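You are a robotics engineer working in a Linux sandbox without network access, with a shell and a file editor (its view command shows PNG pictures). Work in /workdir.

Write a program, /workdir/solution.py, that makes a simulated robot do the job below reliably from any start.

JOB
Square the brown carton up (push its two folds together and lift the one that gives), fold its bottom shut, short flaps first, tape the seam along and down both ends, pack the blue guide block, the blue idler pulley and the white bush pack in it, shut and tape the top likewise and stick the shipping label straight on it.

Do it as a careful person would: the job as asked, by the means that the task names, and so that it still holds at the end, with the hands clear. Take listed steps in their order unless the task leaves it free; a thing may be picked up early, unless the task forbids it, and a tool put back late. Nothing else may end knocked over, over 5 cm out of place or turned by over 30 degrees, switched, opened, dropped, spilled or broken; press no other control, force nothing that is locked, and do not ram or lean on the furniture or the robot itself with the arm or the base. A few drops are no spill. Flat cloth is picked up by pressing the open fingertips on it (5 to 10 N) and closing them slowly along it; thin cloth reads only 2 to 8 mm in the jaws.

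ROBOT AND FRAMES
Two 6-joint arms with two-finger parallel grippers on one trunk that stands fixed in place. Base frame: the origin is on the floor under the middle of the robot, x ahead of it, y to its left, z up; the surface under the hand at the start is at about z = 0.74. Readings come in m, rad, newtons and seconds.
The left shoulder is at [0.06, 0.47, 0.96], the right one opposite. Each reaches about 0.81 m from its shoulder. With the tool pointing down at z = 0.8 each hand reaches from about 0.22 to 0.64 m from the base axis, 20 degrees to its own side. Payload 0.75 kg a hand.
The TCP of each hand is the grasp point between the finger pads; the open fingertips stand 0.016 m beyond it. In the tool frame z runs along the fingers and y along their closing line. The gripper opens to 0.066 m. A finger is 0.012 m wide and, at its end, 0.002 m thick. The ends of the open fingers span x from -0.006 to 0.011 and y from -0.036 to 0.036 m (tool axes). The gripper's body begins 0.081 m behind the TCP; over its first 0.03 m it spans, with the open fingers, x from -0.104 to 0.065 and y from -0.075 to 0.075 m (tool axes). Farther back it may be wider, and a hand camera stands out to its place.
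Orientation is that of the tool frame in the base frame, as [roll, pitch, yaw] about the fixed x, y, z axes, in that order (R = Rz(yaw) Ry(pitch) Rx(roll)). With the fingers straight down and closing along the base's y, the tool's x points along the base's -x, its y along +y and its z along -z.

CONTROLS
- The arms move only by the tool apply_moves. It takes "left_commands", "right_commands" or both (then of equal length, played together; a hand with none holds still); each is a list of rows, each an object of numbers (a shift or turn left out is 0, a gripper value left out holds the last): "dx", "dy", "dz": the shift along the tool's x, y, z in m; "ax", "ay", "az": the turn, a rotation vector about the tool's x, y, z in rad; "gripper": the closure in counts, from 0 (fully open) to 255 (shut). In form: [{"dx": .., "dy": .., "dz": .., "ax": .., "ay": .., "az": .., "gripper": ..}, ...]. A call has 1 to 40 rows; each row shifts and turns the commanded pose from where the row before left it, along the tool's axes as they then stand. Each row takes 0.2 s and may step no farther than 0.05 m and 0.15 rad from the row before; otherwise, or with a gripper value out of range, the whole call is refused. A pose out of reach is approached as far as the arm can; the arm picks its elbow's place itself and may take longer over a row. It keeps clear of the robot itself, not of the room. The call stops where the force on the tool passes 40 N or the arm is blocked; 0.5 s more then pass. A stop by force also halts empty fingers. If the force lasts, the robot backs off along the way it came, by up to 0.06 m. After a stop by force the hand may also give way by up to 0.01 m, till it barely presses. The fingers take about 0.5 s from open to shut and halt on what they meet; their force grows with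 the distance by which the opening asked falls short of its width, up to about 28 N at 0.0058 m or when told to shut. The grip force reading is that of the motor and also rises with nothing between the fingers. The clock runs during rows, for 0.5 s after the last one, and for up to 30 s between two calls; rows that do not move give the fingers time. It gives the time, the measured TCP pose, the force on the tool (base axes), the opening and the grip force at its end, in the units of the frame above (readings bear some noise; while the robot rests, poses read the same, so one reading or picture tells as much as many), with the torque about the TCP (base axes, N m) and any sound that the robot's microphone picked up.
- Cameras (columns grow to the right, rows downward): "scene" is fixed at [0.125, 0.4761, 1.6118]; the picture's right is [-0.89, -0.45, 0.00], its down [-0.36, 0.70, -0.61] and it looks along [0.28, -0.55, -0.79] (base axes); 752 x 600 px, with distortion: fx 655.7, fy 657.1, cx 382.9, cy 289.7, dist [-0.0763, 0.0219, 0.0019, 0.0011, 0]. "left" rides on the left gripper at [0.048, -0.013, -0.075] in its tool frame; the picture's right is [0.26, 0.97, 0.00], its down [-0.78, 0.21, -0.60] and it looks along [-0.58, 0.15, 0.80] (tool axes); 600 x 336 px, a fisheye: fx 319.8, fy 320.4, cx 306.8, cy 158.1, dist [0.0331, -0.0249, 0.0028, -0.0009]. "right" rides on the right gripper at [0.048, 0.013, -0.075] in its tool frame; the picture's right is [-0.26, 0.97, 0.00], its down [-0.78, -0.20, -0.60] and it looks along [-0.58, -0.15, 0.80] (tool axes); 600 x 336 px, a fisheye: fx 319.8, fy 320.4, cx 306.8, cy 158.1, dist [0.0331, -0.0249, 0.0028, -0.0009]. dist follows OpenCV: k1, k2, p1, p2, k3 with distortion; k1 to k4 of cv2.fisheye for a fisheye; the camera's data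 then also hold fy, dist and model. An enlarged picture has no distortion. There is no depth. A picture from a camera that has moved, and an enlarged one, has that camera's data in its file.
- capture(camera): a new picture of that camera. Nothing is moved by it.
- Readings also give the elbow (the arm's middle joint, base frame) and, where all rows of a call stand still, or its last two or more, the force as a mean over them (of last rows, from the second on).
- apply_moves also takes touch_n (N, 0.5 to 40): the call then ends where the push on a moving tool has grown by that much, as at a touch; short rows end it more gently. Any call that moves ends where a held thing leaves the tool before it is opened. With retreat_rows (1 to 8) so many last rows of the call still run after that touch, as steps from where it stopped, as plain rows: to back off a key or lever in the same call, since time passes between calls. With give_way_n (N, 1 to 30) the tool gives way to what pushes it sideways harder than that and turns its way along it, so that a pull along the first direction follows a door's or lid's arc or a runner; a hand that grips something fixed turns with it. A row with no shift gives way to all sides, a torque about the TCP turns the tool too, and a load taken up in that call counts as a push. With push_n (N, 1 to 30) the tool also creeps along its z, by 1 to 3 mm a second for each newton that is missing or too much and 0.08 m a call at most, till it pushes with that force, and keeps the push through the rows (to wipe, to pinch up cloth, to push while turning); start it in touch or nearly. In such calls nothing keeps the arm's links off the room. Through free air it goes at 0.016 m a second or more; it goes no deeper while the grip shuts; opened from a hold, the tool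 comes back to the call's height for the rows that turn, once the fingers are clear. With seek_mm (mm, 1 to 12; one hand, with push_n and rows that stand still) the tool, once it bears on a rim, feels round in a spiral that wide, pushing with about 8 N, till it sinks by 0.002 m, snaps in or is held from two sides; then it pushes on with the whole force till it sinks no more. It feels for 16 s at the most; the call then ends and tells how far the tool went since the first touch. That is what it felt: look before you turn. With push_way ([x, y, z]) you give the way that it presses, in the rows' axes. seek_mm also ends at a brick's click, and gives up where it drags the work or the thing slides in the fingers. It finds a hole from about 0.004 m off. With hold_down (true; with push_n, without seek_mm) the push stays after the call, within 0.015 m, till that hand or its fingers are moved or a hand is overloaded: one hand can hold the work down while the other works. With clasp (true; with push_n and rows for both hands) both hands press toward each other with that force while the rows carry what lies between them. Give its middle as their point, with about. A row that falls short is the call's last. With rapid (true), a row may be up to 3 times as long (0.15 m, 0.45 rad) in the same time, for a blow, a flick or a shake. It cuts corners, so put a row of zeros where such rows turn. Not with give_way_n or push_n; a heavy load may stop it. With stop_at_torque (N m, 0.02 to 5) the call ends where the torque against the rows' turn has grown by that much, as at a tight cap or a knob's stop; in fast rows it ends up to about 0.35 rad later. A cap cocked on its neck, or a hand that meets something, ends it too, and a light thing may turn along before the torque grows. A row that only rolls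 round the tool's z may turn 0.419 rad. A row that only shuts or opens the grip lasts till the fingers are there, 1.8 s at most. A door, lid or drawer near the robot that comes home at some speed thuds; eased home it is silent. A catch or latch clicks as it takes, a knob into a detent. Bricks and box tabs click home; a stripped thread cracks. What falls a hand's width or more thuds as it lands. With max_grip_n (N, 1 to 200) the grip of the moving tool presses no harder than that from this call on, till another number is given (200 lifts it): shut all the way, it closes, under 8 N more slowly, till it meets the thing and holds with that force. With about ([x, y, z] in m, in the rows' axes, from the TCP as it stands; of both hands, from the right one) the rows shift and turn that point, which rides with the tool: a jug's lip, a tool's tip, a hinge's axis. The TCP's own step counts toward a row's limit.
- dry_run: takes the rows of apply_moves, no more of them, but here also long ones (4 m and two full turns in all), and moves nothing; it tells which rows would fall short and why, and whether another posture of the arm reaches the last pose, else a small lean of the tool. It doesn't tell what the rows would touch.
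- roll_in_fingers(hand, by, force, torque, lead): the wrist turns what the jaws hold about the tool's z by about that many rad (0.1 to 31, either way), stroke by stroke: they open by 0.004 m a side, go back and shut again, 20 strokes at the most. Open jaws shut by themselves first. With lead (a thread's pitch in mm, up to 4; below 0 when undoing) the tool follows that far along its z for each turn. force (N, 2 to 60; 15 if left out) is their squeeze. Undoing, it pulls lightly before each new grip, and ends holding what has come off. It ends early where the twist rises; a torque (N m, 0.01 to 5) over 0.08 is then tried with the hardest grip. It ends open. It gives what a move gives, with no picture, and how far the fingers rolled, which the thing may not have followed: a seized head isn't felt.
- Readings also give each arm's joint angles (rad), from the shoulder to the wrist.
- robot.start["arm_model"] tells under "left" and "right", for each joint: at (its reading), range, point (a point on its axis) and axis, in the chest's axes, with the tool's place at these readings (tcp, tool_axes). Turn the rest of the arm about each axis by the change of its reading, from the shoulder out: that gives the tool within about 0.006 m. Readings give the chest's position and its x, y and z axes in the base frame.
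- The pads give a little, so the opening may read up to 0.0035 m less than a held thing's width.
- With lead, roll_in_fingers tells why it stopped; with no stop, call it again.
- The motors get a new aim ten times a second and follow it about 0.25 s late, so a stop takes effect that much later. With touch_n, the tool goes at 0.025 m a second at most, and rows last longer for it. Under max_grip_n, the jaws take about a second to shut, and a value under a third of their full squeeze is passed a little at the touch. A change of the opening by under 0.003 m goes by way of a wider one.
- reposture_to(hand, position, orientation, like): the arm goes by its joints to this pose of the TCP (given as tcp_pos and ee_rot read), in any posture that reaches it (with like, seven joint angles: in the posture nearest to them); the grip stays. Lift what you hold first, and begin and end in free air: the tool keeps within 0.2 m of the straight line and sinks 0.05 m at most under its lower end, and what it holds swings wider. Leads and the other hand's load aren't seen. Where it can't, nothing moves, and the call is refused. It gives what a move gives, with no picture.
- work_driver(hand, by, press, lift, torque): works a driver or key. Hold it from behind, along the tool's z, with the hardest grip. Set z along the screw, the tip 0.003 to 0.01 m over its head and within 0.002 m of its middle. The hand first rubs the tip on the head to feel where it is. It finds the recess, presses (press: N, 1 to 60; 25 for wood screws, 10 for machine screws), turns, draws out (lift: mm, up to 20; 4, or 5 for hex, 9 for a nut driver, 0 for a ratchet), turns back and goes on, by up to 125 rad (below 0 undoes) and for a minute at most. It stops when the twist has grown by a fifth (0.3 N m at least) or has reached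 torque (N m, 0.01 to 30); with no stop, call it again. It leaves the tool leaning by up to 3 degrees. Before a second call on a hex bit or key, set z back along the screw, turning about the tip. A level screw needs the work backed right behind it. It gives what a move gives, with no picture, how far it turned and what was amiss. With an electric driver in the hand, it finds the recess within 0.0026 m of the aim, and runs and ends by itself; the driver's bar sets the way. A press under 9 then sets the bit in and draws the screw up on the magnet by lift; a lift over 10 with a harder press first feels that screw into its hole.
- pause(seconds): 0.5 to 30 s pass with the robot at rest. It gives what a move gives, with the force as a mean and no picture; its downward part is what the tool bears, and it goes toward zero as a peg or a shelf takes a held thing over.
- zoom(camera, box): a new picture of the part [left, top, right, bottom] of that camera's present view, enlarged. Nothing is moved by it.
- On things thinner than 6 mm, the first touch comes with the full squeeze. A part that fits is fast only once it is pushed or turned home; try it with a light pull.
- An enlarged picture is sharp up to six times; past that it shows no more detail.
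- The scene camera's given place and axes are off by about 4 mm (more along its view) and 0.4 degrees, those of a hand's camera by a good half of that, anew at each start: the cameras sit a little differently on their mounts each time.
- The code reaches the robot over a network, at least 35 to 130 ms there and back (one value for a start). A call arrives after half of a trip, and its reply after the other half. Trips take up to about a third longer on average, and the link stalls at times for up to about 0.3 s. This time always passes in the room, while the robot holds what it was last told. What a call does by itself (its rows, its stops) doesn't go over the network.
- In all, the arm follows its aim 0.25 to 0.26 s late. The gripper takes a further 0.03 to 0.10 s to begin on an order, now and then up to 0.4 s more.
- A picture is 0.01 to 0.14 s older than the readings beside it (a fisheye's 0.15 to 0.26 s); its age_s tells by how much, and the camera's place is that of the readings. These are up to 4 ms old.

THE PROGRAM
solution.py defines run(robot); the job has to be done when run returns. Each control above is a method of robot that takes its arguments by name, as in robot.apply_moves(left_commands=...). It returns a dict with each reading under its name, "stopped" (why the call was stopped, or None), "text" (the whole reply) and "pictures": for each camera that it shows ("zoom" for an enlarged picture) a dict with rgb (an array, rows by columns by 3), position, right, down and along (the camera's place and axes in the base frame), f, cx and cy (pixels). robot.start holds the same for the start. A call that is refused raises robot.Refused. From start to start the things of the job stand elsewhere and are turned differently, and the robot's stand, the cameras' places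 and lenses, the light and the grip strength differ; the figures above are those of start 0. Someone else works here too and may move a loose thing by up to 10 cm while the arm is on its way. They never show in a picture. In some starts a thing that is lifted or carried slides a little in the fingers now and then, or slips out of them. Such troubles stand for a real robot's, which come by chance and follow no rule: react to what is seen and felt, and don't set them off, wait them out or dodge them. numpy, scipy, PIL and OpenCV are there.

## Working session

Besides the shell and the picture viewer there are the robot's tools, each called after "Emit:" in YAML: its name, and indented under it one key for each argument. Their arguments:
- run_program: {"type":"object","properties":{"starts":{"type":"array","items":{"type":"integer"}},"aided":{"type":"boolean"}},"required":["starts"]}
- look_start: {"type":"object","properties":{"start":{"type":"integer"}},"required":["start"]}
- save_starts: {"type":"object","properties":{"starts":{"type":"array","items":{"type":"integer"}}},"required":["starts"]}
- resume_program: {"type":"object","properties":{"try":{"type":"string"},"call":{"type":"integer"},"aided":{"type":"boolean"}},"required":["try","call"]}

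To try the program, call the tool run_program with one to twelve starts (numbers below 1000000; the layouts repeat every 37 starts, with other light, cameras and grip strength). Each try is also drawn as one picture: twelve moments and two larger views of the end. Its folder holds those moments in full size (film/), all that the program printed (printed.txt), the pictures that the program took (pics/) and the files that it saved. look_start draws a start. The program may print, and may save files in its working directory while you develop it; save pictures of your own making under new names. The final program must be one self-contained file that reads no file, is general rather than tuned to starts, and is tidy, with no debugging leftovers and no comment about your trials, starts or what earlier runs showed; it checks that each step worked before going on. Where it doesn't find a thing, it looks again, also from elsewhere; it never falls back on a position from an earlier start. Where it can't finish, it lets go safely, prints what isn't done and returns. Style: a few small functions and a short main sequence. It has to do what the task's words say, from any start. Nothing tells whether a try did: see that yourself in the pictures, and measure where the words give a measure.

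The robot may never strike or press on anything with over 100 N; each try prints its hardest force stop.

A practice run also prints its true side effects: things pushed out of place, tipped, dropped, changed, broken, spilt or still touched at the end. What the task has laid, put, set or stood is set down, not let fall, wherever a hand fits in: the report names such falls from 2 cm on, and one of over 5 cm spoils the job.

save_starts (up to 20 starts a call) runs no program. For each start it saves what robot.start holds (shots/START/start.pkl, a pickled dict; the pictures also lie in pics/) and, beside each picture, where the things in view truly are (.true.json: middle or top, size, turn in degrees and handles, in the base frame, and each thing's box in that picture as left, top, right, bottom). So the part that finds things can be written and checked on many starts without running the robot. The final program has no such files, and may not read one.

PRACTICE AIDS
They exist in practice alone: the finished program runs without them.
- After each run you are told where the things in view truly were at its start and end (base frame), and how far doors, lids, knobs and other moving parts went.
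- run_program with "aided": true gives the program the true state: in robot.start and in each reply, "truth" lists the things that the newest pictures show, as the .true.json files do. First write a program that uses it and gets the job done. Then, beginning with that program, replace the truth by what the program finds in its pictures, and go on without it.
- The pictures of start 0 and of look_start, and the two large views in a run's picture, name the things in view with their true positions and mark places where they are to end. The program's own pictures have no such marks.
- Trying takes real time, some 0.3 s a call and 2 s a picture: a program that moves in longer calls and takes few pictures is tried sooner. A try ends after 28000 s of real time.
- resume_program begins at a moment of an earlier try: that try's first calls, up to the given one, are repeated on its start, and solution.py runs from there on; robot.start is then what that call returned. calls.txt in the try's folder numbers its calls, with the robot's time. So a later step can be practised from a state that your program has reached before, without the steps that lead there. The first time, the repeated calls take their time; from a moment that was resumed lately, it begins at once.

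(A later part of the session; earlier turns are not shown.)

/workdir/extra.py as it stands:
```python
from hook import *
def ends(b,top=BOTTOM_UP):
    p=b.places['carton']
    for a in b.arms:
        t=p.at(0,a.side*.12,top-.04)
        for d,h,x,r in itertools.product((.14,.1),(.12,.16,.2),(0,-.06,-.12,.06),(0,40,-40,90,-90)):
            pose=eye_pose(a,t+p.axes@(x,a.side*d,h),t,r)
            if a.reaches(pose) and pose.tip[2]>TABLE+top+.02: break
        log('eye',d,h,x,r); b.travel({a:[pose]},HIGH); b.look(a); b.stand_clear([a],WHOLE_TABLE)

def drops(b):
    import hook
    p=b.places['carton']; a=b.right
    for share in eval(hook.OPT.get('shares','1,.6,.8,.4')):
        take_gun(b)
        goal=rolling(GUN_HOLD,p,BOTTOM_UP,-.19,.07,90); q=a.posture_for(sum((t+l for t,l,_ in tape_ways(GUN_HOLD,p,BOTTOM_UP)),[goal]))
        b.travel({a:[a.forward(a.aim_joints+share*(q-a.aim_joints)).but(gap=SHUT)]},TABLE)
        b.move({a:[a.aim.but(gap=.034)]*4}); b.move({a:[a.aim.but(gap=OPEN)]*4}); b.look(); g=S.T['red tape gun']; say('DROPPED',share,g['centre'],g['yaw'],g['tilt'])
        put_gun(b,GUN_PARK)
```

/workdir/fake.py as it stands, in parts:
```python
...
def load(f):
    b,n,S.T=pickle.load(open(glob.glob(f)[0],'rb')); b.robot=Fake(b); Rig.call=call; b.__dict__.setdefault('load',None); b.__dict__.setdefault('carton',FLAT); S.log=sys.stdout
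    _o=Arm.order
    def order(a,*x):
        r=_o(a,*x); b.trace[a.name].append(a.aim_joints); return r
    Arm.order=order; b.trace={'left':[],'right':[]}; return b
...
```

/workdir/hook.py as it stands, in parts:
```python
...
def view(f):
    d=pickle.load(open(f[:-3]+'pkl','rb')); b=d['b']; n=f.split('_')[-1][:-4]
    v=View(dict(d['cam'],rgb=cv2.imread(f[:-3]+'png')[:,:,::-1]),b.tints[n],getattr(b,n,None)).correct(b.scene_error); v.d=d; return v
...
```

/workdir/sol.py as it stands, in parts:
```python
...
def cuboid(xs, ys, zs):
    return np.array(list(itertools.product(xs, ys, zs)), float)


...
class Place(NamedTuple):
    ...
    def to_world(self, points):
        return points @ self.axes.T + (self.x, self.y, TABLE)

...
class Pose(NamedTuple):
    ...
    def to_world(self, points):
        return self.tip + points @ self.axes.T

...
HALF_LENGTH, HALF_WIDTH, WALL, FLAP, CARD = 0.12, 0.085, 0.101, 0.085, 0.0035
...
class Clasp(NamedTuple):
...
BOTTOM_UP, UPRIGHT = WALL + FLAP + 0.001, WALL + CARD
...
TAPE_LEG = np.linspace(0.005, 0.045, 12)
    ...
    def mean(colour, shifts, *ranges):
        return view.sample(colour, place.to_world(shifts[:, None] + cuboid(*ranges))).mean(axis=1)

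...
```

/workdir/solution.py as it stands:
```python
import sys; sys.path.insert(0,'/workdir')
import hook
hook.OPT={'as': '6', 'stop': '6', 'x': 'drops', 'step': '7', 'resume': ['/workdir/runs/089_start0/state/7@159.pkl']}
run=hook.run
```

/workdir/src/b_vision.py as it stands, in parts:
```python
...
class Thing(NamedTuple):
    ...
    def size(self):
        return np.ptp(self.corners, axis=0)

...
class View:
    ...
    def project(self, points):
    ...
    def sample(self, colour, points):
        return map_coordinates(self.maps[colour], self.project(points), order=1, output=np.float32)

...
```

```bash
cd /workdir && cat src/i_pack.py src/j_label.py; cat build.py hook.py lg.sh sub.py
```

```text
# ------------------------------------------------------------------ packing

PACKING = Place(0.37, -0.015, 28)
STOW_LEAN, HAND_WAIST = 20, vec(-0.02, 0, -0.107)
BERTHS = {BLOCK.name: (1, -0.01, 0, -0.006), PULLEY.name: (-1, -0.018, -15, 0), PACK.name: (-1, 0.014, 5, -0.03)}


def packing_place(bench):
    return PACKING.clear_of(bench.places[LABEL.name].to_world(FEEDER), bench.carton.corners, 0.03, (-0.022, -0.015))


def turn_over(bench):
    """Roll the carton onto its taped side, which the tape on its end then shows."""
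    for _ in range(3):
        carry(bench, Clasp(find_box(bench, BOTTOM_UP, FLAPS_DOWN), 0.12, 40, 20), Clasp(packing_place(bench), 0.069, -140, -40))
        place = find_box(bench, UPRIGHT, FLAPS_UP)
        view = view_of_end(bench, bench.left, place, 0.08)
        if shows_tape(view, place, [HALF_LENGTH + CARD], 0.015 + TAPE_LEG / 2):
            return
        if not shows_tape(view, place, [HALF_LENGTH + CARD], BOTTOM_UP - TAPE_LEG):
            break
    raise Failed("the carton cannot be turned over")


def stowing(thing, box):
    """The way to the thing's berth, out of the flaps' swing. The hand is so wide that it enters one side at a time."""
    def at(height, across, pitch, slid=0):
        axes = box.axes @ turn(Y, -side * STOW_LEAN) @ pointing(-90, 90 + pitch)
        return Pose(box.at(side * across, along + slid, height) - axes @ HAND_WAIST * (1, 1, 0), axes, speed=SLOW)

    (side, along, last_pitch, slide), (length, width, _) = BERTHS[thing.name], thing.size
    floor = 2 * CARD + GRIP_HEIGHT + (width * sin(STOW_LEAN) + length * abs(sin(last_pitch)) / 2) / 2
    return [at(0.24, 0, -16), at(0.22, 0, -16), at(0.17, 0, -12), at(0.145, 0.007, -10), at(0.118, 0.007, -8),
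            at(0.095, -0.006, -6), at(0.06, -0.004, last_pitch), at(floor, 0, last_pitch), at(floor, 0, last_pitch, slide)]


def stow(bench, box):
    """Set the load of the left hand down in the carton; say whether it got there."""
    arm, thing = bench.left, bench.load[0]
    way = stowing(thing, box)
    bench.travel({arm: way}, way[0].tip[2])
    if not holds(bench):
        return False
    bench.move({arm: way[:2]})
    bench.settle(arm)
    bench.move({arm: way[2:]})
    arrived = holds(bench) and arm.pose.tip[2] < way[-1].tip[2] + 0.011
    if arrived:
        bench.move({arm: [way[-1].but(gap=thing.size[1] + 0.011)] * 3})
        bench.load = None
    bench.move({arm: [pose for pose in way[-3::-1] if pose.tip[2] > arm.pose.tip[2]] or way[:1]})
    return arrived


def lies_inside(bench, thing, box):
    """Whether the thing shows in the carton, apart from those that were packed before it."""
    view, solids = bench.look_closely(bench.left, box.at(), 0.36), []
    for good in GOODS:
        sighting = identify(view, [shape._replace(proof=0.35) for shape in SHAPES[good.name]], box, 0.1, 90)
        inside = sighting and (np.abs(box.to_local(sighting[1].at())[:2]) < (HALF_WIDTH, HALF_LENGTH)).all()
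        if good is thing:
            return inside and clearance(sighting[1].at(z=0.01)[None], solids) > 0.005
        if inside:
            solids.append(sighting[1].to_world(sighting[0].corners))


def pack(bench, thing):
    for _ in range(7):
        box = placed(bench, packing_place(bench), UPRIGHT, FLAPS_UP)
        pick(bench, thing)
        shape, grip = bench.load
        stowed = not shape.roll and not grip.tip[0] and grip.axes[2, 2] < -0.99 and stow(bench, box)
        if holds(bench):
            set_aside(bench)
        elif stowed or lies_inside(bench, thing, box):
            bench.places[thing.name] = box
            return
    raise Failed(f"the {thing.name} does not go into the carton")


def pack_goods(bench):
    for thing in GOODS:
        pack(bench, thing)
# ------------------------------------------------------------------ the label

LABEL_PINCH, LABEL_OFFSET = -0.047, 0.039
STUCK_LABEL = LABEL._replace(solids=[LABEL.corners + (UPRIGHT - LABEL_HEIGHT) * Z])
PEELING = ((0.1, 0.05, 20, 0.03), (0.015, 0.035, 20, 0.03), (0.003, 0, 20, 0.03), *[(0.003, 0, 20, SHUT)] * 3,
           (0.023, 0.005, 20, SHUT), (0.063, 0.01, 20, SHUT), (0.15, 0.01, 20, SHUT))
LAYING = ((0.13, -0.012, 20, SHUT), (0.08, -0.012, 20, SHUT), (0.05, -0.012, 20, SHUT), (0.03, -0.005, 22, SHUT),
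          (0.009, 0, 27, SHUT), (0.013, 0, 27, 0.012), (0.013, 0.04, 27, 0.012), (0.12, 0.06, 27, 0.012))


def pinching(place, level, stages, swing, roll):
    """The left hand with one finger over and one under the near end of a label that lies at the place and level."""
    return [Pose(place.at(LABEL_PINCH - back, -swing / 1800, level + up), place.axes @ turn(Y, dip) @ pointing(swing, 0, roll),
                 gap, speed=CREEP if up < 0.07 else SLOW) for up, back, dip, gap in stages]


def label_ways(arm, feeder, target):
    """The ways that peel the label off its feeder and lay it on the target, in one and the same grip."""
    for grip in itertools.product((0, -15, -30, -40, -50), (90, -90)):
        ways = pinching(feeder, LABEL_HEIGHT, PEELING, *grip), pinching(target, UPRIGHT, LAYING, *grip)
        if all(arm.reaches(*way) for way in ways):
            return ways
    raise Failed("the label is out of reach")


def dabbing(arm, box, stops):
    ways = [pressing_top(arm, box, UPRIGHT, LABEL_OFFSET, along, 0, SHUT, 10) for along in stops]
    dabs = [pose for *_, down in ways for pose in (down.slack(0.02 * Z), down, down, down, down.slack(0.02 * Z))]
    return [ways[0][0], *dabs, ways[-1][0]]


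def find_label(bench):
    _, place = bench.find([LABEL], bench.left, [bench.left], 0.25, 60)
    closer = identify(bench.look_closely(bench.left, place.at(z=LABEL_HEIGHT), 0.22), [LABEL], place, 0.12, 30)
    return closer[1] if closer else place


def follow_closely(bench, arm, way, steps):
    bench.travel({arm: way}, TABLE + 0.23)
    bench.move({arm: way[:2]})
    bench.settle(arm)
    bench.move({arm: way[2:steps]})


def press_label(bench, box, leaving):
    """The right hand presses the free end down and holds it while the left one slides out; then it presses the rest."""
    left, right = bench.arms
    first = dabbing(right, box, (-0.044, -0.022, -0.003))
    bench.perform({right: first[:-2]}, HIGH)
    bench.move({left: leaving})
    bench.move({right: first[-2:] + dabbing(right, box, (0.012, 0.028, 0.046))})


def stick_label(bench):
    arm = bench.left
    for _ in range(4):
        box, feeder = placed(bench, STATION, UPRIGHT, FLAPS_DOWN), find_label(bench)
        target = box.shifted(LABEL_OFFSET, 0)._replace(yaw=box.yaw - 90)
        peeling, laying = label_ways(arm, feeder, target)
        follow_closely(bench, arm, peeling, len(peeling))
        follow_closely(bench, arm, laying, 5)
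        press_label(bench, box, laying[5:])
        bench.stand_clear(bench.arms, WHOLE_TABLE)
        sighting = identify(bench.look_closely(bench.right, box.at(z=UPRIGHT), 0.25), [STUCK_LABEL], target, 0.08, 30)
        if sighting:
            if not sighting[1].is_near(target, 0.03, 8):
                raise Failed("the label is not straight")
            return
    raise Failed("the label does not come off its feeder")
"""build.py final | lib | [run_dir step] [stop=step] [x=func]: writes sol.py and solution.py (x: function of extra.py run at the end)"""
import sys,glob
src='\n\n'.join(open(f).read() for f in sorted(glob.glob('/workdir/src/*.py')))
open('/workdir/sol.py','w').write(src)
a=[x for x in sys.argv[1:] if '=' not in x]; o=dict(x.split('=') for x in sys.argv[1:] if '=' in x)
if a==['lib']: sys.exit()
if a!=['final']:
    if a:
        o['step']=a[-1]; o['resume']=[]
        for d in a[:-1]:
            for f in sorted(glob.glob(f'/workdir/runs/{d}/state/{a[-1]}@*.pkl') or glob.glob(f'/workdir/runs/{d}_*/state/{a[-1]}@*.pkl')):
                o['resume'].append(f); print('try',f.split('/')[-3],'call',int(f.split('@')[1][:-4]))
    src=f"import sys; sys.path.insert(0,'/workdir')\nimport hook\nhook.OPT={o!r}\nrun=hook.run\n"
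open('/workdir/solution.py','w').write(src)
import sys,os,pickle,time,traceback,shutil
import sol
from sol import *
np.set_printoptions(precision=3,suppress=True,linewidth=220)
OPT={}
class S: th=2; C=None; stale=''; n=0; T={}; fresh=set(); clock=0; log=None; b=None
def log(*a): print(*a,file=S.log,flush=True)
def say(*a): print(*a); log(*a)
def mm(v): return ','.join('%.0f'%(1000*x) for x in v)
def who():
    f=sys._getframe(2); o=[]
    while f and len(o)<2:
        if f.f_code.co_name not in ('call','send','play','move','travel','perform','look','run','<lambda>','call_','play_','move_','<module>','_run_code','_run_module_as_main','_run_module_code','run_path'): o.append(f.f_code.co_name)
        f=f.f_back
    return '<'.join(o)
def tplaces(T):
    o={}
    for th,k,dy,off in ((BLOCK,'blue guide block',90,0),(PULLEY,'blue idler pulley',0,0),(PACK,'white bush pack',0,0),(LABEL,'shipping label',90,0),(FLAT,'brown carton',90,(0,-.085)),(GUN,'red tape gun',0,0)):
        if k not in T: continue
        t=T[k]; p=Place(*t['centre'][:2],t['yaw']+dy)
        if off: p=Place(*p.at(*off)[:2],p.yaw)
        if th is GUN: p=Place(*Place(*t['handles'][0][:2],p.yaw).at(.124,.027)[:2],p.yaw)
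        o[th.name]=p
    return o
def cpose(T,fresh=None):
    """true middle of the walls, axes (bottom->top, toward left wall, front->back) and wall angle"""
    fresh=fresh or S.fresh or set(T); th=S.th
    for n,f in (('left wall',0),('right wall',0),('back wall',180)):
        if n in fresh: th=S.th=abs(f-T[n]['now'])
    u=vec(0,-cos(th),sin(th)); n=vec(0,sin(th),cos(th))*.00175; A=[];B=[]
    for w,c,h in (('front',-.085*u-.00175*Z,.0505),('back',.085*u+.00175*Z,.0505),('left',.12*Y+n,.047),('right',-.12*Y-n,.047)):
        for k,key,p in (('brown carton' if w=='front' else w+' wall','centre',c),(w+' top flap','pivot',c+h*X),(w+' bottom flap','pivot',c-h*X)):
            if k in fresh: A.append(p); B.append(T[k][key])
    A=np.array(A);B=np.array(B)
    if len(A)>2 and np.linalg.svd(A-A.mean(0))[1][1]>.01:
        R=Rotation.align_vectors(B-B.mean(0),A-A.mean(0))[0].as_matrix(); S.C=(B.mean(0)-R@A.mean(0),R); S.stale=''
    else: S.stale='?'
    return S.C
def truth():
    T=S.T; o=''
    if T and cpose(T):
        c,R=S.C; o+=f"C{S.stale} {mm(c)} y{wrap(bearing(R[:,1])-90):.0f} up{np.degrees(np.arctan2(R[2,0],R[2,2])):.0f} p{np.degrees(np.arcsin(R[2,1])):.0f} w{S.th:.0f}"
    for n in sorted(S.fresh):
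        if abs(T[n].get('now',0))>=1 and 'wall' not in n: o+=' %s%d'%(''.join(w[0] for w in n.split()[:2]),T[n]['now'])
    return o
_call,_play,_locate=Rig.call,Rig.play,sol.locate
def call_(s,control,**k):
    if control=='reposture_to': log('    FLIP',k['hand'],who())
    r=_call(s,control,**k); S.n+=1; S.clock=r.get('clock',S.clock)
    if 'truth' in r:
        S.fresh={t['name'].replace('brown carton ','') for t in r['truth']}
        for t in r['truth']: S.T[t['name'].replace('brown carton ','')]=t
    known=('left_','right_','chest','clock','truth','pictures','text','stopped','left joints allow','right joints allow','taken','stops so')
    ex={a:b for a,b in r.items() if not a.startswith(known) and 'times;' not in a}
    if ex or r['stopped']: (log if list(ex)==['heard'] and not r['stopped'] else say)('  ! call',S.n,who(),r['stopped'] or '',ex)
    if control=='apply_moves' and 'scene' in r.get('pictures',{}): cv2.imwrite(f'my/m{S.n:03d}.jpg',r['pictures']['scene']['rgb'][:,:,::-1])
    if control=='capture':
        c=k['camera']; p=r['pictures'][c]; cv2.imwrite(f'my/{S.n:03d}_{c}.png',p['rgb'][:,:,::-1])
        pickle.dump({'cam':{k:v for k,v in p.items() if k!='rgb'},'T':S.T,'fresh':S.fresh,'b':s,'who':who()},open(f'my/{S.n:03d}_{c}.pkl','wb')); log(f'[{S.n}] pic {c}',who())
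    return r
def play_(s,orders):
    ok=_play(s,orders); o=f'[{S.n}] {S.clock:.0f}s {who()}'
    for a in s.arms:
        if a in orders or a.aim.push.any(): o+=f' | {a.name[0]} {mm(a.pose.tip)} e {mm(a.pose.tip-a.aim.tip)} f {mm(a.force/1000)} o{a.gap*1000:.0f}'
    g=S.T.get('red tape gun')
    if 'red tape gun' in S.fresh and 60<g['tilt']<120 and cpose(S.T):
        c,R=S.C; P=Place(c[0],c[1],wrap(bearing(R[:,1])-90,180)); h=P.to_local(vec(*g['handles'][0])); d=P.to_local(vec(*g['centre']))-h
        sl=np.degrees(np.arctan2(-d[2],-d[1]))+10.2; r=h+turn(X,sl)@vec(0,-.234,-.034); r[0]=h[0]+2.4*d[0]
        n=P.axes.T@s.right.pose.axes@GUN_GRIP.axes.T@X
        o+=f" ROLLER {mm(r-Z*(c[2]-TABLE+.0525))} sl{sl:.0f} hand{np.degrees(np.arctan2(-n[2],-n[1])):.0f} F {mm(P.axes.T@s.right.force/1000)} t{g['tilt']}"
    else:
      for a in s.arms:
        for k in ('red tape gun','blue guide block','blue idler pulley','white bush pack','shipping label'):
            if k in S.fresh and a.gap<.06 and norm(a.pose.tip-S.T[k]['centre'])<.1: o+=f" <{k.split()[-1]} "+' '.join(mm((x-a.pose.tip)@a.pose.axes) for x in [S.T[k]['centre']]+S.T[k].get('handles',[]))+f" t{S.T[k]['tilt']}>"
    log(o,'||',truth()); return ok
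def locate_(view,thing,place,reach,swing):
    p,m=_locate(view,thing,place,reach,swing); t=tplaces(S.T).get(thing.name)
    if 'carton' in thing.name and S.T and cpose(S.T):
        c,R=S.C; t=Place(c[0],c[1],bearing(R[:,1])-90)
        if thing.corners[:,0].max()>.13: t=Place(*t.at(0,-.085*(1-cos(S.th)))[:2],t.yaw)
    if 'fit_errors' not in who(): m>.28 and log(f'    see {thing.name}{thing.corners[:,2].max()*1000:.0f}/{thing.roll} {mm(p[:2])} y{p.yaw:.1f} m{m:.2f}',f'ERR {mm(vec(*p[:2])-t[:2])} y{wrap(p.yaw-t.yaw,180):.1f}' if t else '')
    return p,m
_fit=sol.fit_errors
def fit_(b,views,place):
    r=_fit(b,views,place); log('    FIT',len(views),round(r*1e3,2),[mm(a.joint_error) for a in b.arms],[mm(a.camera_error) for a in b.arms],mm(b.scene_error)); return r
sol.fit_errors=fit_
Rig.__getstate__=lambda s:{k:v for k,v in s.__dict__.items() if k!='robot'}
_move=Rig.move
def move_(s,plan):
    if not any(w in who() for w in OPT.get('fine','-').split(',')): return _move(s,plan)
    for i in range(max(map(len,plan.values()))):
        ok=_move(s,{a:[p[min(i,len(p)-1)]] for a,p in plan.items()})
        if 'snap' in OPT:
            for c in OPT['snap'].split(','): peek(s,s.places['carton'].at(.03,.02,.11) if c=='zbox' else getattr(s,c[1:]).pose.to_world(.03*Z)) if c[0]=='z' else s.call('capture',camera=c)
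        if not ok: break
    return ok
def peek(b,point,half=70):
    if not hasattr(S,'v'): S.v=b.look()
    r,c=S.v.project(point); r,c=int(np.clip(r,half,599-half)),int(np.clip(c,half,751-half))
    p=b.call('zoom',camera='scene',box=[c-half,r-half,c+half,r+half])['pictures']['zoom']
    cv2.imwrite(f'my/{S.n:03d}_zoom.png',cv2.resize(p['rgb'][:,:,::-1],(400,400),interpolation=cv2.INTER_AREA))
def run(robot):
    Rig.move=move_
    Rig.call,Rig.play,sol.locate=call_,play_,locate_
    os.makedirs('my',exist_ok=True); os.makedirs('state',exist_ok=True); S.log=open('log.txt','w'); shutil.copy('/workdir/sol.py','sol.txt')
    steps=getattr(sol,'STEPS',[]); first=0
    if 'resume' in OPT:
        c=[pickle.load(open(f,'rb')) for f in OPT['resume']]
        b,S.n,S.T=min(c,key=lambda x:sum(norm(a.read_tcp-robot.start[a.name+'_tcp_pos']) for a in x[0].arms)); b.robot=robot; first=int(OPT.get('as',OPT['step'])); b.__dict__.setdefault('load',None); b.__dict__.setdefault('carton',standing_box(BOTTOM_UP,88,52) if first>4 else FLAT)
    else:
        b=Bench(robot)
        for t in robot.start.get('truth',[]): S.T[t['name'].replace('brown carton ','')]=t
    S.b=b
    def keep(i):
        if i!=first: b.wait(.5)
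        pickle.dump((b,S.n,S.T),open(f'state/{i}@{S.n}.pkl','wb'))
    try:
        for i in range(first,int(OPT.get('stop',len(steps)))+1):
            keep(i)
            if i==int(OPT.get('stop',len(steps))): break
            log('=====',i,steps[i][0]); steps[i][1](b)
        if 'x' in OPT:
            import extra; getattr(extra,OPT['x'])(b)
        say(f'DONE {S.clock:.0f}s call {S.n}',truth())
    except Failed as e: say(f'FAILED step {i} call {S.n} {S.clock:.0f}s:',e,truth()); log(traceback.format_exc())
    except Exception: say(traceback.format_exc()[-900:])
def view(f):
    d=pickle.load(open(f[:-3]+'pkl','rb')); b=d['b']; n=f.split('_')[-1][:-4]
    v=View(dict(d['cam'],rgb=cv2.imread(f[:-3]+'png')[:,:,::-1]),b.tints[n],getattr(b,n,None)).correct(b.scene_error); v.d=d; return v
_ot=Arm.legs_to
def ot_(a,poses,over):
    try: return _ot(a,poses,over)
    except Failed:
        for p in poses: log('   ',mm(p.tip),'STAND' if p.meets_stand() else '',*['%.2f %s'%(a.margin(q),q.round(1)) for q in a.postures(p)])
        raise
Arm.legs_to=ot_
#!/bin/bash
# lg.sh run [from-call] [lines]
f=$(ls -d /workdir/runs/$1* | head -1)/log.txt
awk -v n=${2:-0} '/^\[/{k=substr($1,2)+0} k>=n' $f | grep -v ' pic \|stand_clear' | sed '/^Traceback/,$d' | sed -E 's/s [a-z_<>]+ \|/ |/; s/ \|\| / /' | cut -c1-260 | head -${3:-60}
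def sub(f,a,b,n=1):
    import glob
    f=glob.glob(f'/workdir/src/{f}*.py')[0] if len(f)==1 else f
    s=open(f).read(); assert a in s,(f,a); open(f,'w').write(s.replace(a,b) if n==0 else s.replace(a,b,n))
def cut(f,a,z,b):
    import glob
    f=glob.glob(f'/workdir/src/{f}*.py')[0] if len(f)==1 else f
    s=open(f).read(); i=s.index(a); j=s.index(z,i+1) if z else len(s); open(f,'w').write(s[:i]+b+s[j:])
```

```bash
cd /workdir && cat offline.py fake.py; cat tmp/off.txt | cut -c1-200 | head -50; nproc
```

```text
"""kinematic run of all steps over layouts: offline.py [first step] [layouts...]"""
from fake import *
import sol,json,multiprocessing,collections
def one(n):
    b=load('runs/081_start0/state/2@*'); S.log=open(os.devnull,'w'); T={}; out=collections.Counter(); rng=np.random.default_rng(n)
    for f in glob.glob(f'shots/{n}/pics/*.true.json'):
        d=json.load(open(f)); T.update({t['name']:t for t in (d if isinstance(d,list) else d['things'])})
    b.places[GUN.name]=Place(rng.uniform(.4,.58),rng.uniform(-.6,-.36),rng.uniform(-25,45)); b.places.update(tplaces(T)); b.gun_home=b.places[GUN.name]; b.table_front=.3; b.table_left=.42
    jit=lambda p:Place(*(p+rng.uniform(-1,1,3)*(.012,.012,3)))
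    Bench.look=lambda s,arm=None:1
    sol.locate=lambda v,t,p,r,s:(jit(min((STATION,packing_place(b)),key=lambda q:norm(q.at()-p.at()))) if t.name=='carton' else p,1)
    sol.find_flat=lambda b,r:b.places['carton']; sol.find_tube=lambda b:(b.places["carton"],90); sol.holds=lambda b:b.load is not None; sol.has_gun=lambda a:a.gap==0 and a.aim.twist.any(); sol.shows_tape=lambda *a:True
    sol.seen_hold=lambda *a:GUN_HOLD
    if os.path.exists('tmp/offl_extra.py'): exec(open('tmp/offl_extra.py').read(),dict(globals(),**locals()))
    _s=sol.slide_flat
    def sl(b,s,g):
        q=b.left.aim_joints; _s(b,s,g)
        if q is b.left.aim_joints: out['right only']+=1
        b.places['carton']=jit(g)
    sol.slide_flat=sl
    _b=sol.bend_beyond_square
    def bb(b,p): _b(b,p); b.places['carton']=jit(Place(p.x,p.y-.05,p.yaw))
    sol.bend_beyond_square=bb
    _m=Rig.move
    def mv(s,plan):
        for a in s.arms: s.trace[a.name]=[a.aim_joints]
        r=_m(s,plan)
        for a in plan:
            q=np.array(s.trace[a.name])
            if abs(q[:,4]).min()<.1: out[a.name[0]+' straight '+who()]+=1
            if min(map(a.margin,q))<.02: out[a.name[0]+' limit '+who()]+=1
            if any(a.forward(x).meets_stand() for x in q): out[a.name[0]+' stand '+who()]+=1
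        return r
    Rig.move=mv
    for i in range(FIRST,int(os.environ.get('TO',len(STEPS)))):
        try: STEPS[i][1](b)
        except Failed as e: out[f'FAIL {i} '+'<'.join(f.name for f in traceback.extract_tb(e.__traceback__)[1:-2])+' '+str(e).split('[')[0]]+=1
    return n,out,b.robot.t
FIRST=int(sys.argv[1]) if sys.argv[1:] else 2
if __name__=='__main__':
    R=collections.defaultdict(list)
    with multiprocessing.Pool(4,maxtasksperchild=1) as P:
        for n,o,t in P.map(one,list(map(int,sys.argv[2:])) or range(37),1):
            for k in o: R[k].append(n)
    for k in R: print(k,*R[k])
    print('done')
"""offline kinematic run of a step: fake.py state.pkl 'code using b' """
import sys,pickle,glob
from hook import *
class Fake:
    def __init__(s,b): s.b=b; s.t=0
def call(b,control,**k):
    for a in b.arms:
        a.read_joints=a.aim_joints-a.joint_error; a.gap=a.sent_gap
    if control=='apply_moves': b.robot.t+=.2*len(next(iter(k.values())))+.6
    return {'stopped':None}
def load(f):
    b,n,S.T=pickle.load(open(glob.glob(f)[0],'rb')); b.robot=Fake(b); Rig.call=call; b.__dict__.setdefault('load',None); b.__dict__.setdefault('carton',FLAT); S.log=sys.stdout
    _o=Arm.order
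    def order(a,*x):
        r=_o(a,*x); b.trace[a.name].append(a.aim_joints); return r
    Arm.order=order; b.trace={'left':[],'right':[]}; return b
def report(b):
    for a in b.arms:
        q=np.array(b.trace[a.name]); b.trace[a.name]=[]
        if len(q): print(a.name,'margin %.2f'%min(map(a.margin,q)),'min|q5| %.2f'%abs(q[:,4]).min(),q.min(0).round(2),q.max(0).round(2),'t',round(b.robot.t))
FAIL 8 pack_goods<pack<stow<travel the left hand cannot work at  8 11 18 22 25 31
l stand pick<clear_goods 22
right only 22 29 33
FAIL 12 return_gun<put_gun<lay_gun<travel the right hand cannot work at  25 32
FAIL 11  the label is out of reach 29
FAIL 2 make_room<put_gun the tape gun lies out of reach 34
FAIL 6 <lambda><tape_seam<run_tape the tape gun lies out of reach 34
FAIL 10 <lambda><tape_seam<run_tape the tape gun lies out of reach 34
done

real	4m7.188s
user	7m53.763s
sys	0m2.475s
2
```

```bash
cd /workdir && python3 build.py
```

```text
(no output)
```

Emit:
run_program:
  starts: [1,3,4,5]
  aided: true

```text
start 1: the program ran to its end; ended at 1223 s after 476 calls; force stops 0; side effects: none; picture: runs/093_start1/film.png
truly, at the start (base frame, m): brown carton middle [0.45, -0.155, 0.742], turned -90.0 degrees; blue guide block middle [0.378, 0.03, 0.754], turned -68.0 degrees; brown carton inside top [0.406, -0.155, 0.828], turned -90.0 degrees; blue idler pulley middle [0.316, 0.17, 0.753], turned -32.0 degrees; white bush pack middle [0.354, 0.281, 0.755], turned -55.0 degrees; shipping label middle [0.543, 0.147, 0.815], turned -96.0 degrees; brown carton left bottom flap middle [0.36, -0.12, 0.749], turned to 0.0 degrees (shut 90.0, open 0.0); brown carton front bottom flap middle [0.356, -0.156, 0.742], turned to 0.0 degrees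 (shut 90.0, open 0.0); brown carton left wall middle [0.45, -0.12, 0.749], turned to 2.0 degrees (shut 90.0, open 0.0); label feeder middle [0.569, 0.145, 0.777], turned -96.0 degrees; brown carton back bottom flap middle [0.357, -0.325, 0.752], turned to 0.0 degrees (shut 90.0, open 0.0); brown carton back wall middle [0.451, -0.325, 0.752], turned to 178.0 degrees (shut 90.0, open 0.0); brown carton right bottom flap middle [0.361, -0.361, 0.745], turned to -0.0 degrees (shut 90.0, open 0.0); brown carton left top flap middle [0.54, -0.119, 0.749], turned to 0.0 degrees (shut 90.0, open 0.0); brown carton front top flap middle [0.544, -0.155, 0.742], turned to 0.0 degrees (shut 90.0, open 0.0); brown carton right wall middle [0.451, -0.36, 0.745], turned to 2.0 degrees (shut 90.0, open 0.0)
truly, at the end (base frame, m): brown carton middle [0.322, -0.222, 0.876], turned -52.0 degrees; blue guide block middle [0.563, 0.375, 0.754], turned -90.0 degrees; brown carton inside top [0.39, -0.168, 0.921], turned -52.0 degrees; blue idler pulley middle [0.486, 0.297, 0.753], turned -60.0 degrees; white bush pack middle [0.354, 0.281, 0.755], turned -55.0 degrees; shipping label middle [0.543, 0.147, 0.815], turned -96.0 degrees; brown carton front bottom flap middle [0.356, -0.195, 0.927], turned to 90.3 degrees (shut 90.0, open 0.0); brown carton left bottom flap middle [0.342, -0.11, 0.922], turned to 92.0 degrees (shut 90.0, open 0.0); brown carton left wall middle [0.317, -0.075, 0.876], turned to 87.7 degrees (shut 90.0, open 0.0); brown carton front top flap middle [0.323, -0.222, 0.783], turned to 1.5 degrees (shut 90.0, open 0.0); brown carton left top flap middle [0.317, -0.075, 0.787], turned to 0.0 degrees (shut 90.0, open 0.0)
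truly, parts that move: brown carton left bottom flap turns from 90 (shut) to 0 (open) degrees: 0 at the start, 0 to 151.5 on the way, 92 at the end; brown carton front bottom flap turns from 90 (shut) to 0 (open) degrees: 0 at the start, 0 to 90.4 on the way, 90.3 at the end; brown carton left wall turns from 90 (shut) to 0 (open) degrees: 2 at the start, 2 to 134.7 on the way, 87.7 at the end; brown carton back bottom flap turns from 90 (shut) to 0 (open) degrees: 0 at the start, 0 to 90.4 on the way, 90.3 at the end; brown carton back wall turns from 90 (shut) to 0 (open) degrees: 178 at the start, 45.3 to 178 on the way, 92.3 at the end; brown carton right bottom flap turns from 90 (shut) to 0 (open) degrees: -0 at the start, -0 to 153.1 on the way, 93.2 at the end; brown carton left top flap turns from 90 (shut) to 0 (open) degrees: 0 at the start, 0 to 0 on the way, 0 at the end; brown carton front top flap turns from 90 (shut) to 0 (open) degrees: 0 at the start, -0.4 to 4.4 on the way, 1.5 at the end
FAILED step 6 call 476 1223s: the tape does not stick C 392,-171,876 y38 up-90 p0 w88 fb90 ft1 lb92

start 3: the program ran to its end; ended at 514 s after 205 calls; force stops 3, the hardest at 44 N; side effects: none; picture: runs/093_start3/film.png
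truly, at the start (base frame, m): brown carton middle [0.49, -0.172, 0.742], turned -75.0 degrees; blue guide block middle [0.449, 0.083, 0.754], turned -141.0 degrees; brown carton inside top [0.447, -0.184, 0.828], turned -75.0 degrees; blue idler pulley middle [0.318, 0.234, 0.753], turned 58.0 degrees; white bush pack middle [0.319, 0.038, 0.755], turned -160.0 degrees; shipping label middle [0.576, 0.068, 0.815], turned -78.0 degrees; brown carton front bottom flap middle [0.399, -0.196, 0.742], turned to 0.0 degrees (shut 90.0, open 0.0); brown carton left bottom flap middle [0.394, -0.161, 0.749], turned to 0.0 degrees (shut 90.0, open 0.0); brown carton back bottom flap middle [0.442, -0.36, 0.752], turned to 0.0 degrees (shut 90.0, open 0.0); brown carton left wall middle [0.481, -0.138, 0.749], turned to 2.0 degrees (shut 90.0, open 0.0); brown carton right bottom flap middle [0.455, -0.393, 0.745], turned to -0.0 degrees (shut 90.0, open 0.0); label feeder middle [0.601, 0.074, 0.777], turned -78.0 degrees; brown carton back wall middle [0.533, -0.336, 0.752], turned to 178.0 degrees (shut 90.0, open 0.0); brown carton right wall middle [0.542, -0.371, 0.745], turned to 2.0 degrees (shut 90.0, open 0.0); brown carton left top flap middle [0.568, -0.115, 0.749], turned to 0.0 degrees (shut 90.0, open 0.0); brown carton front top flap middle [0.581, -0.148, 0.742], turned to 0.0 degrees (shut 90.0, open 0.0)
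truly, at the end (base frame, m): brown carton middle [0.288, -0.264, 0.876], turned -50.0 degrees; blue guide block middle [0.429, 0.216, 0.754], turned -90.0 degrees; brown carton inside top [0.355, -0.209, 0.921], turned -50.0 degrees; blue idler pulley middle [0.318, 0.234, 0.753], turned 58.0 degrees; white bush pack middle [0.548, 0.232, 0.755], turned 180.0 degrees; shipping label middle [0.576, 0.068, 0.815], turned -78.0 degrees; brown carton front bottom flap middle [0.304, -0.25, 0.965], turned to 29.2 degrees (shut 90.0, open 0.0); brown carton back bottom flap middle [0.4, -0.179, 0.955], turned to 50.0 degrees (shut 90.0, open 0.0); brown carton left bottom flap middle [0.306, -0.151, 0.922], turned to 92.2 degrees (shut 90.0, open 0.0); brown carton right bottom flap middle [0.409, -0.271, 0.92], turned to 93.7 degrees (shut 90.0, open 0.0); brown carton back wall middle [0.426, -0.158, 0.876], turned to 92.3 degrees (shut 90.0, open 0.0); brown carton left wall middle [0.279, -0.117, 0.876], turned to 87.7 degrees (shut 90.0, open 0.0); brown carton right wall middle [0.435, -0.305, 0.876], turned to 87.7 degrees (shut 90.0, open 0.0); brown carton back top flap middle [0.425, -0.159, 0.783], turned to 0.8 degrees (shut 90.0, open 0.0); brown carton front top flap middle [0.289, -0.263, 0.783], turned to 1.3 degrees (shut 90.0, open 0.0); brown carton left top flap middle [0.279, -0.117, 0.787], turned to 0.0 degrees (shut 90.0, open 0.0)
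truly, parts that move: brown carton front bottom flap turns from 90 (shut) to 0 (open) degrees: 0 at the start, 0 to 65 on the way, 29.2 at the end; brown carton left bottom flap turns from 90 (shut) to 0 (open) degrees: 0 at the start, 0 to 151.2 on the way, 92.2 at the end; brown carton back bottom flap turns from 90 (shut) to 0 (open) degrees: 0 at the start, -6.3 to 90.4 on the way, 50 at the end; brown carton left wall turns from 90 (shut) to 0 (open) degrees: 2 at the start, 2 to 135 on the way, 87.7 at the end; brown carton right bottom flap turns from 90 (shut) to 0 (open) degrees: -0 at the start, -0 to 154.1 on the way, 93.7 at the end; brown carton back wall turns from 90 (shut) to 0 (open) degrees: 178 at the start, 45 to 178 on the way, 92.3 at the end; brown carton right wall turns from 90 (shut) to 0 (open) degrees: 2 at the start, 2 to 135 on the way, 87.7 at the end; brown carton left top flap turns from 90 (shut) to 0 (open) degrees: 0 at the start, 0 to 0 on the way, 0 at the end
  ! call 119 bear<slide_flat stopped in row 1 (right hand): the force on the tool passed its limit at 41 N (the readings are from after the stop); the commanded pose is now the measured one {}
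  ! call 163 fold_pair<fold_short stopped in row 18 (right hand): the force on the tool passed its limit at 44 N (the readings are from after the stop); the commanded pose is now the measured one {}
  ! call 164 fold_pair<fold_short stopped in row 5 (right hand): the force on the tool passed its limit at 41 N (the readings are from after the stop); the commanded pose is now the measured one {}
FAILED step 5 call 205 514s: the flaps jam C 357,-211,876 y40 up-90 p0 w88 bb50 fb29 ft1 lb92 rb93

start 4: the program ran to its end; ended at 1184 s after 457 calls; force stops 1, the hardest at 40 N; side effects: none; picture: runs/093_start4/film.png
truly, at the start (base frame, m): brown carton middle [0.36, -0.084, 0.742], turned -58.0 degrees; blue guide block middle [0.453, 0.202, 0.754], turned -91.0 degrees; brown carton inside top [0.322, -0.108, 0.828], turned -58.0 degrees; blue idler pulley middle [0.298, 0.298, 0.753], turned 28.0 degrees; white bush pack middle [0.432, 0.282, 0.755], turned 14.0 degrees; shipping label middle [0.589, 0.118, 0.815], turned -125.0 degrees; brown carton left bottom flap middle [0.265, -0.101, 0.749], turned to 0.0 degrees (shut 90.0, open 0.0); brown carton left top flap middle [0.418, -0.007, 0.749], turned to 0.0 degrees (shut 90.0, open 0.0); brown carton left wall middle [0.341, -0.054, 0.749], turned to 2.0 degrees (shut 90.0, open 0.0); brown carton front bottom flap middle [0.28, -0.133, 0.742], turned to 0.0 degrees (shut 90.0, open 0.0); label feeder middle [0.61, 0.103, 0.777], turned -125.0 degrees; brown carton front top flap middle [0.44, -0.035, 0.742], turned to 0.0 degrees (shut 90.0, open 0.0); brown carton back bottom flap middle [0.369, -0.278, 0.752], turned to 0.0 degrees (shut 90.0, open 0.0); brown carton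 back wall middle [0.449, -0.229, 0.752], turned to 178.0 degrees (shut 90.0, open 0.0); brown carton back top flap middle [0.529, -0.179, 0.752], turned to 0.0 degrees (shut 90.0, open 0.0)
truly, at the end (base frame, m): brown carton middle [0.327, -0.218, 0.876], turned -51.0 degrees; blue guide block middle [0.453, 0.202, 0.754], turned -91.0 degrees; brown carton inside top [0.394, -0.164, 0.921], turned -51.0 degrees; blue idler pulley middle [0.298, 0.298, 0.753], turned 28.0 degrees; white bush pack middle [0.432, 0.282, 0.755], turned 14.0 degrees; shipping label middle [0.589, 0.118, 0.815], turned -125.0 degrees; red tape gun middle [0.488, -0.618, 0.769], turned -2.0 degrees
truly, parts that move: brown carton left bottom flap turns from 90 (shut) to 0 (open) degrees: 0 at the start, 0 to 150.2 on the way, 91.2 at the end; brown carton left top flap turns from 90 (shut) to 0 (open) degrees: 0 at the start, 0 to 0 on the way, 0 at the end; brown carton left wall turns from 90 (shut) to 0 (open) degrees: 2 at the start, 2 to 135 on the way, 87.7 at the end; brown carton front bottom flap turns from 90 (shut) to 0 (open) degrees: 0 at the start, 0 to 90.3 on the way, 90.1 at the end; brown carton front top flap turns from 90 (shut) to 0 (open) degrees: 0 at the start, -0.4 to 3.2 on the way, 1.2 at the end; brown carton back bottom flap turns from 90 (shut) to 0 (open) degrees: 0 at the start, 0 to 90.4 on the way, 90.3 at the end; brown carton back wall turns from 90 (shut) to 0 (open) degrees: 178 at the start, 45 to 178 on the way, 92.3 at the end; brown carton back top flap turns from 90 (shut) to 0 (open) degrees: 0 at the start, -0.8 to 2 on the way, -0.1 at the end
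  ! call 95 slide_flat<line_up stopped in row 7 (right hand): the force on the tool passed its limit at 40 N (the readings are from after the stop); the commanded pose is now the measured one {}
FAILED step 6 call 457 1184s: the tape does not stick C? 396,-167,876 y39 up-90 p-0 w88

start 5: the program ran to its end; ended at 1180 s after 469 calls; force stops 1, the hardest at 46 N; side effects: none; picture: runs/093_start5/film.png
truly, at the start (base frame, m): brown carton middle [0.41, -0.029, 0.742], turned -76.0 degrees; blue guide block middle [0.357, 0.188, 0.754], turned 62.0 degrees; brown carton inside top [0.367, -0.04, 0.828], turned -76.0 degrees; blue idler pulley middle [0.416, 0.351, 0.753], turned 60.0 degrees; white bush pack middle [0.319, 0.318, 0.755], turned 113.0 degrees; shipping label middle [0.529, 0.192, 0.815], turned -82.0 degrees; label feeder middle [0.555, 0.196, 0.777], turned -82.0 degrees; brown carton left bottom flap middle [0.314, -0.016, 0.749], turned to 0.0 degrees (shut 90.0, open 0.0); brown carton left wall middle [0.401, 0.005, 0.749], turned to 2.0 degrees (shut 90.0, open 0.0); brown carton front bottom flap middle [0.319, -0.051, 0.742], turned to 0.0 degrees (shut 90.0, open 0.0); brown carton left top flap middle [0.489, 0.027, 0.749], turned to 0.0 degrees (shut 90.0, open 0.0); brown carton front top flap middle [0.501, -0.006, 0.742], turned to 0.0 degrees (shut 90.0, open 0.0); brown carton back bottom flap middle [0.36, -0.216, 0.752], turned to 0.0 degrees (shut 90.0, open 0.0); brown carton back wall middle [0.451, -0.194, 0.752], turned to 178.0 degrees (shut 90.0, open 0.0); brown carton right bottom flap middle [0.372, -0.249, 0.745], turned to -0.0 degrees (shut 90.0, open 0.0); brown carton right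 wall middle [0.46, -0.228, 0.745], turned to 2.0 degrees (shut 90.0, open 0.0)
truly, at the end (base frame, m): brown carton middle [0.326, -0.219, 0.876], turned -51.0 degrees; blue guide block middle [0.542, 0.341, 0.754], turned 0.0 degrees; brown carton inside top [0.394, -0.165, 0.921], turned -51.0 degrees; blue idler pulley middle [0.416, 0.351, 0.753], turned 60.0 degrees; white bush pack middle [0.319, 0.318, 0.755], turned 113.0 degrees; shipping label middle [0.529, 0.192, 0.815], turned -82.0 degrees; brown carton right wall middle [0.469, -0.26, 0.876], turned to 90.3 degrees (shut 90.0, open 0.0); brown carton right bottom flap middle [0.442, -0.226, 0.92], turned to 93.9 degrees (shut 90.0, open 0.0); red tape gun middle [0.637, -0.565, 0.767], turned 171.0 degrees; brown carton front bottom flap middle [0.36, -0.192, 0.927], turned to 90.4 degrees (shut 90.0, open 0.0); label feeder middle [0.555, 0.196, 0.777], turned -82.0 degrees; brown carton right top flap middle [0.469, -0.26, 0.787], turned to 0.0 degrees (shut 90.0, open 0.0)
truly, parts that move: brown carton left bottom flap turns from 90 (shut) to 0 (open) degrees: 0 at the start, 0 to 150.3 on the way, 92.8 at the end; brown carton left wall turns from 90 (shut) to 0 (open) degrees: 2 at the start, 2 to 134.4 on the way, 90.3 at the end; brown carton front bottom flap turns from 90 (shut) to 0 (open) degrees: 0 at the start, 0 to 90.5 on the way, 90.4 at the end; brown carton left top flap turns from 90 (shut) to 0 (open) degrees: 0 at the start, 0 to 0 on the way, 0 at the end; brown carton front top flap turns from 90 (shut) to 0 (open) degrees: 0 at the start, 0 to 5.1 on the way, 0.8 at the end; brown carton back bottom flap turns from 90 (shut) to 0 (open) degrees: 0 at the start, 0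 to 90.4 on the way, 90.4 at the end; brown carton back wall turns from 90 (shut) to 0 (open) degrees: 178 at the start, 45.6 to 178 on the way, 89.7 at the end; brown carton right bottom flap turns from 90 (shut) to 0 (open) degrees: -0 at the start, -0 to 154.7 on the way, 93.9 at the end
  ! call 117 bear<slide_flat stopped in row 1 (right hand): the force on the tool passed its limit at 46 N (the readings are from after the stop); the commanded pose is now the measured one {}
  ! call 445 lay_gun<put_gun stopped in row 32 (right hand): the held thing left the tool; the commanded pose is now the measured one {'heard': 'thud'}
FAILED step 6 call 469 1180s: the tape gun is not to be seen C 393,-165,876 y38 up-90 p-0 w90 fb90 rb93
```

```bash
cd /workdir; grep -n "=====\|view_of_end" runs/093_start1/log.txt | cut -c1-120 | head -30; ls runs/093_start1/my | grep png | tail -20 | tr '\n' ' '
```

```text
1:===== 0 find the carton
33:===== 1 find the other things
46:===== 2 make room
120:===== 3 square the carton up
167:===== 4 stand it on end
175:===== 5 fold the bottom shut
197:===== 6 tape the bottom
250:[226] 522s view_of_end<is_taped | l 285,7,971 e -7,-8,1 f -1,4,0 o66 || C 389,-165,876 y40 up-90 p-0 w88 bb90 fb90 f
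251:[228] pic left view_of_end<is_taped
252:[229] 527s stand_clear<view_of_end | l -10,208,1051 e -0,-2,1 f -0,-0,2 o66 || C 389,-164,876 y40 up-90 p0 w88 fb90 
253:[230] 532s view_of_end<is_taped | r 436,-381,969 e 1,-1,2 f -5,-1,-1 o66 || C 389,-165,876 y40 up-90 p-0 w88 bb90 fb
254:[232] pic right view_of_end<is_taped
255:[233] 538s stand_clear<view_of_end | r -9,-210,1049 e 0,-1,-1 f -0,1,0 o66 || C 389,-164,876 y40 up-90 p0 w88 fb90 f
301:[273] 655s view_of_end<is_taped | l 288,3,969 e -4,-5,-1 f -1,4,0 o66 || C 393,-170,876 y39 up-90 p-0 w88 bb90 fb90 
302:[275] pic left view_of_end<is_taped
303:[276] 660s stand_clear<view_of_end | l -11,209,1051 e -1,-0,1 f -1,0,1 o66 || C 392,-170,876 y39 up-90 p-0 w88 fb90 
304:[277] 665s view_of_end<is_taped | r 444,-382,970 e 3,1,3 f -5,-0,-1 o66 || C 393,-170,876 y39 up-90 p-0 w88 bb90 fb9
305:[279] pic right view_of_end<is_taped
306:[280] 671s stand_clear<view_of_end | r -12,-211,1051 e -2,-2,1 f 1,-1,1 o66 || C 392,-170,876 y39 up-90 p-0 w88 fb90
352:[320] 788s view_of_end<is_taped | l 296,1,970 e -4,-3,1 f -1,4,0 o66 || C 394,-176,876 y39 up-90 p-0 w88 bb90 fb90 f
353:[322] pic left view_of_end<is_taped
354:[323] 793s stand_clear<view_of_end | l -9,209,1051 e 1,0,1 f -1,-0,1 o66 || C 394,-176,876 y39 up-90 p0 w88 fb90 ft2
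355:[324] 798s view_of_end<is_taped | r 442,-391,969 e 2,0,3 f -5,0,-2 o66 || C 394,-176,876 y39 up-90 p-0 w88 bb90 fb90
356:[326] pic right view_of_end<is_taped
357:[327] 804s stand_clear<view_of_end | r -11,-209,1051 e -1,-0,1 f -0,0,2 o66 || C 394,-176,876 y39 up-90 p0 w88 fb90 
412:[375] 942s view_of_end<is_taped | l 285,13,969 e -6,-6,-1 f -0,4,-0 o66 || C 388,-161,876 y39 up-90 p0 w88 bb90 fb90
413:[377] pic left view_of_end<is_taped
414:[378] 948s stand_clear<view_of_end | l -10,210,1051 e 0,0,1 f -0,-0,0 o66 || C 388,-161,876 y39 up-90 p-0 w88 fb90 f
415:[379] 952s view_of_end<is_taped | r 431,-377,968 e 1,0,2 f -4,-0,-1 o66 || C 388,-161,876 y39 up-90 p-0 w88 bb90 fb9
416:[381] pic right view_of_end<is_taped
326_right.png 332_right.png 340_left.png 363_right.png 366_scene.png 374_scene.png 377_left.png 381_right.png 387_right.png 395_left.png 418_right.png 421_scene.png 424_left.png 428_right.png 434_right.png 442_left.png 465_right.png 468_scene.png 471_left.png 475_right.png 
```

```bash
cd /workdir && cat > tmp/tp.py <<'E'
import sys; sys.path.insert(0,'/workdir')
from hook import *
import glob
ims=[]
for r in sys.argv[1:]:
  k=0
  for f in sorted(glob.glob(f'runs/{r}/my/*.pkl')):
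    d=pickle.load(open(f,'rb'))
    if 'is_taped' not in d['who']: continue
    v=view(f); b=d['b']; place=b.places['carton']; top=BOTTOM_UP if b.carton.size[2]>.18 else UPRIGHT; arm=v.arm; end=arm.side*(HALF_LENGTH+CARD)
    im=v.picture['rgb'][:,:,::-1].copy(); o=[]
    for al,h in ((np.linspace(0,end,20),[top]),([end],top-TAPE_LEG)):
        P=place.to_world(cuboid((-.012,0,.012),al,h)); o.append(round(float(v.sample('tape',P).reshape(3,-1).max(0).mean()),2))
        for y,x in v.project(P).T: cv2.circle(im,(int(x),int(y)),0,(255,0,0),-1)
    print(f,o); k+=1
    if k<=2: ims.append(im)
cv2.imwrite('tmp/a.png',np.vstack([np.hstack(ims[i:i+2]) for i in range(0,len(ims)-1,2)]))
E
python3 tmp/tp.py 093_start1 093_start4 093_start5 | awk 'NR%12<5'
```

```text
runs/093_start1/my/228_left.pkl [0.8, 1.0]
runs/093_start1/my/232_right.pkl [0.27, 1.0]
runs/093_start1/my/275_left.pkl [0.77, 1.0]
runs/093_start1/my/279_right.pkl [0.2, 1.0]
runs/093_start1/my/475_right.pkl [0.31, 1.0]
runs/093_start4/my/201_left.pkl [1.0, 1.0]
runs/093_start4/my/205_right.pkl [0.15, 1.0]
runs/093_start4/my/248_left.pkl [1.0, 1.0]
runs/093_start4/my/252_right.pkl [0.1, 1.0]
runs/093_start4/my/456_right.pkl [0.32, 1.0]
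runs/093_start5/my/222_left.pkl [1.0, 0.85]
runs/093_start5/my/226_right.pkl [0.5, 1.0]
runs/093_start5/my/269_left.pkl [1.0, 0.92]
runs/093_start5/my/273_right.pkl [0.4, 1.0]
```

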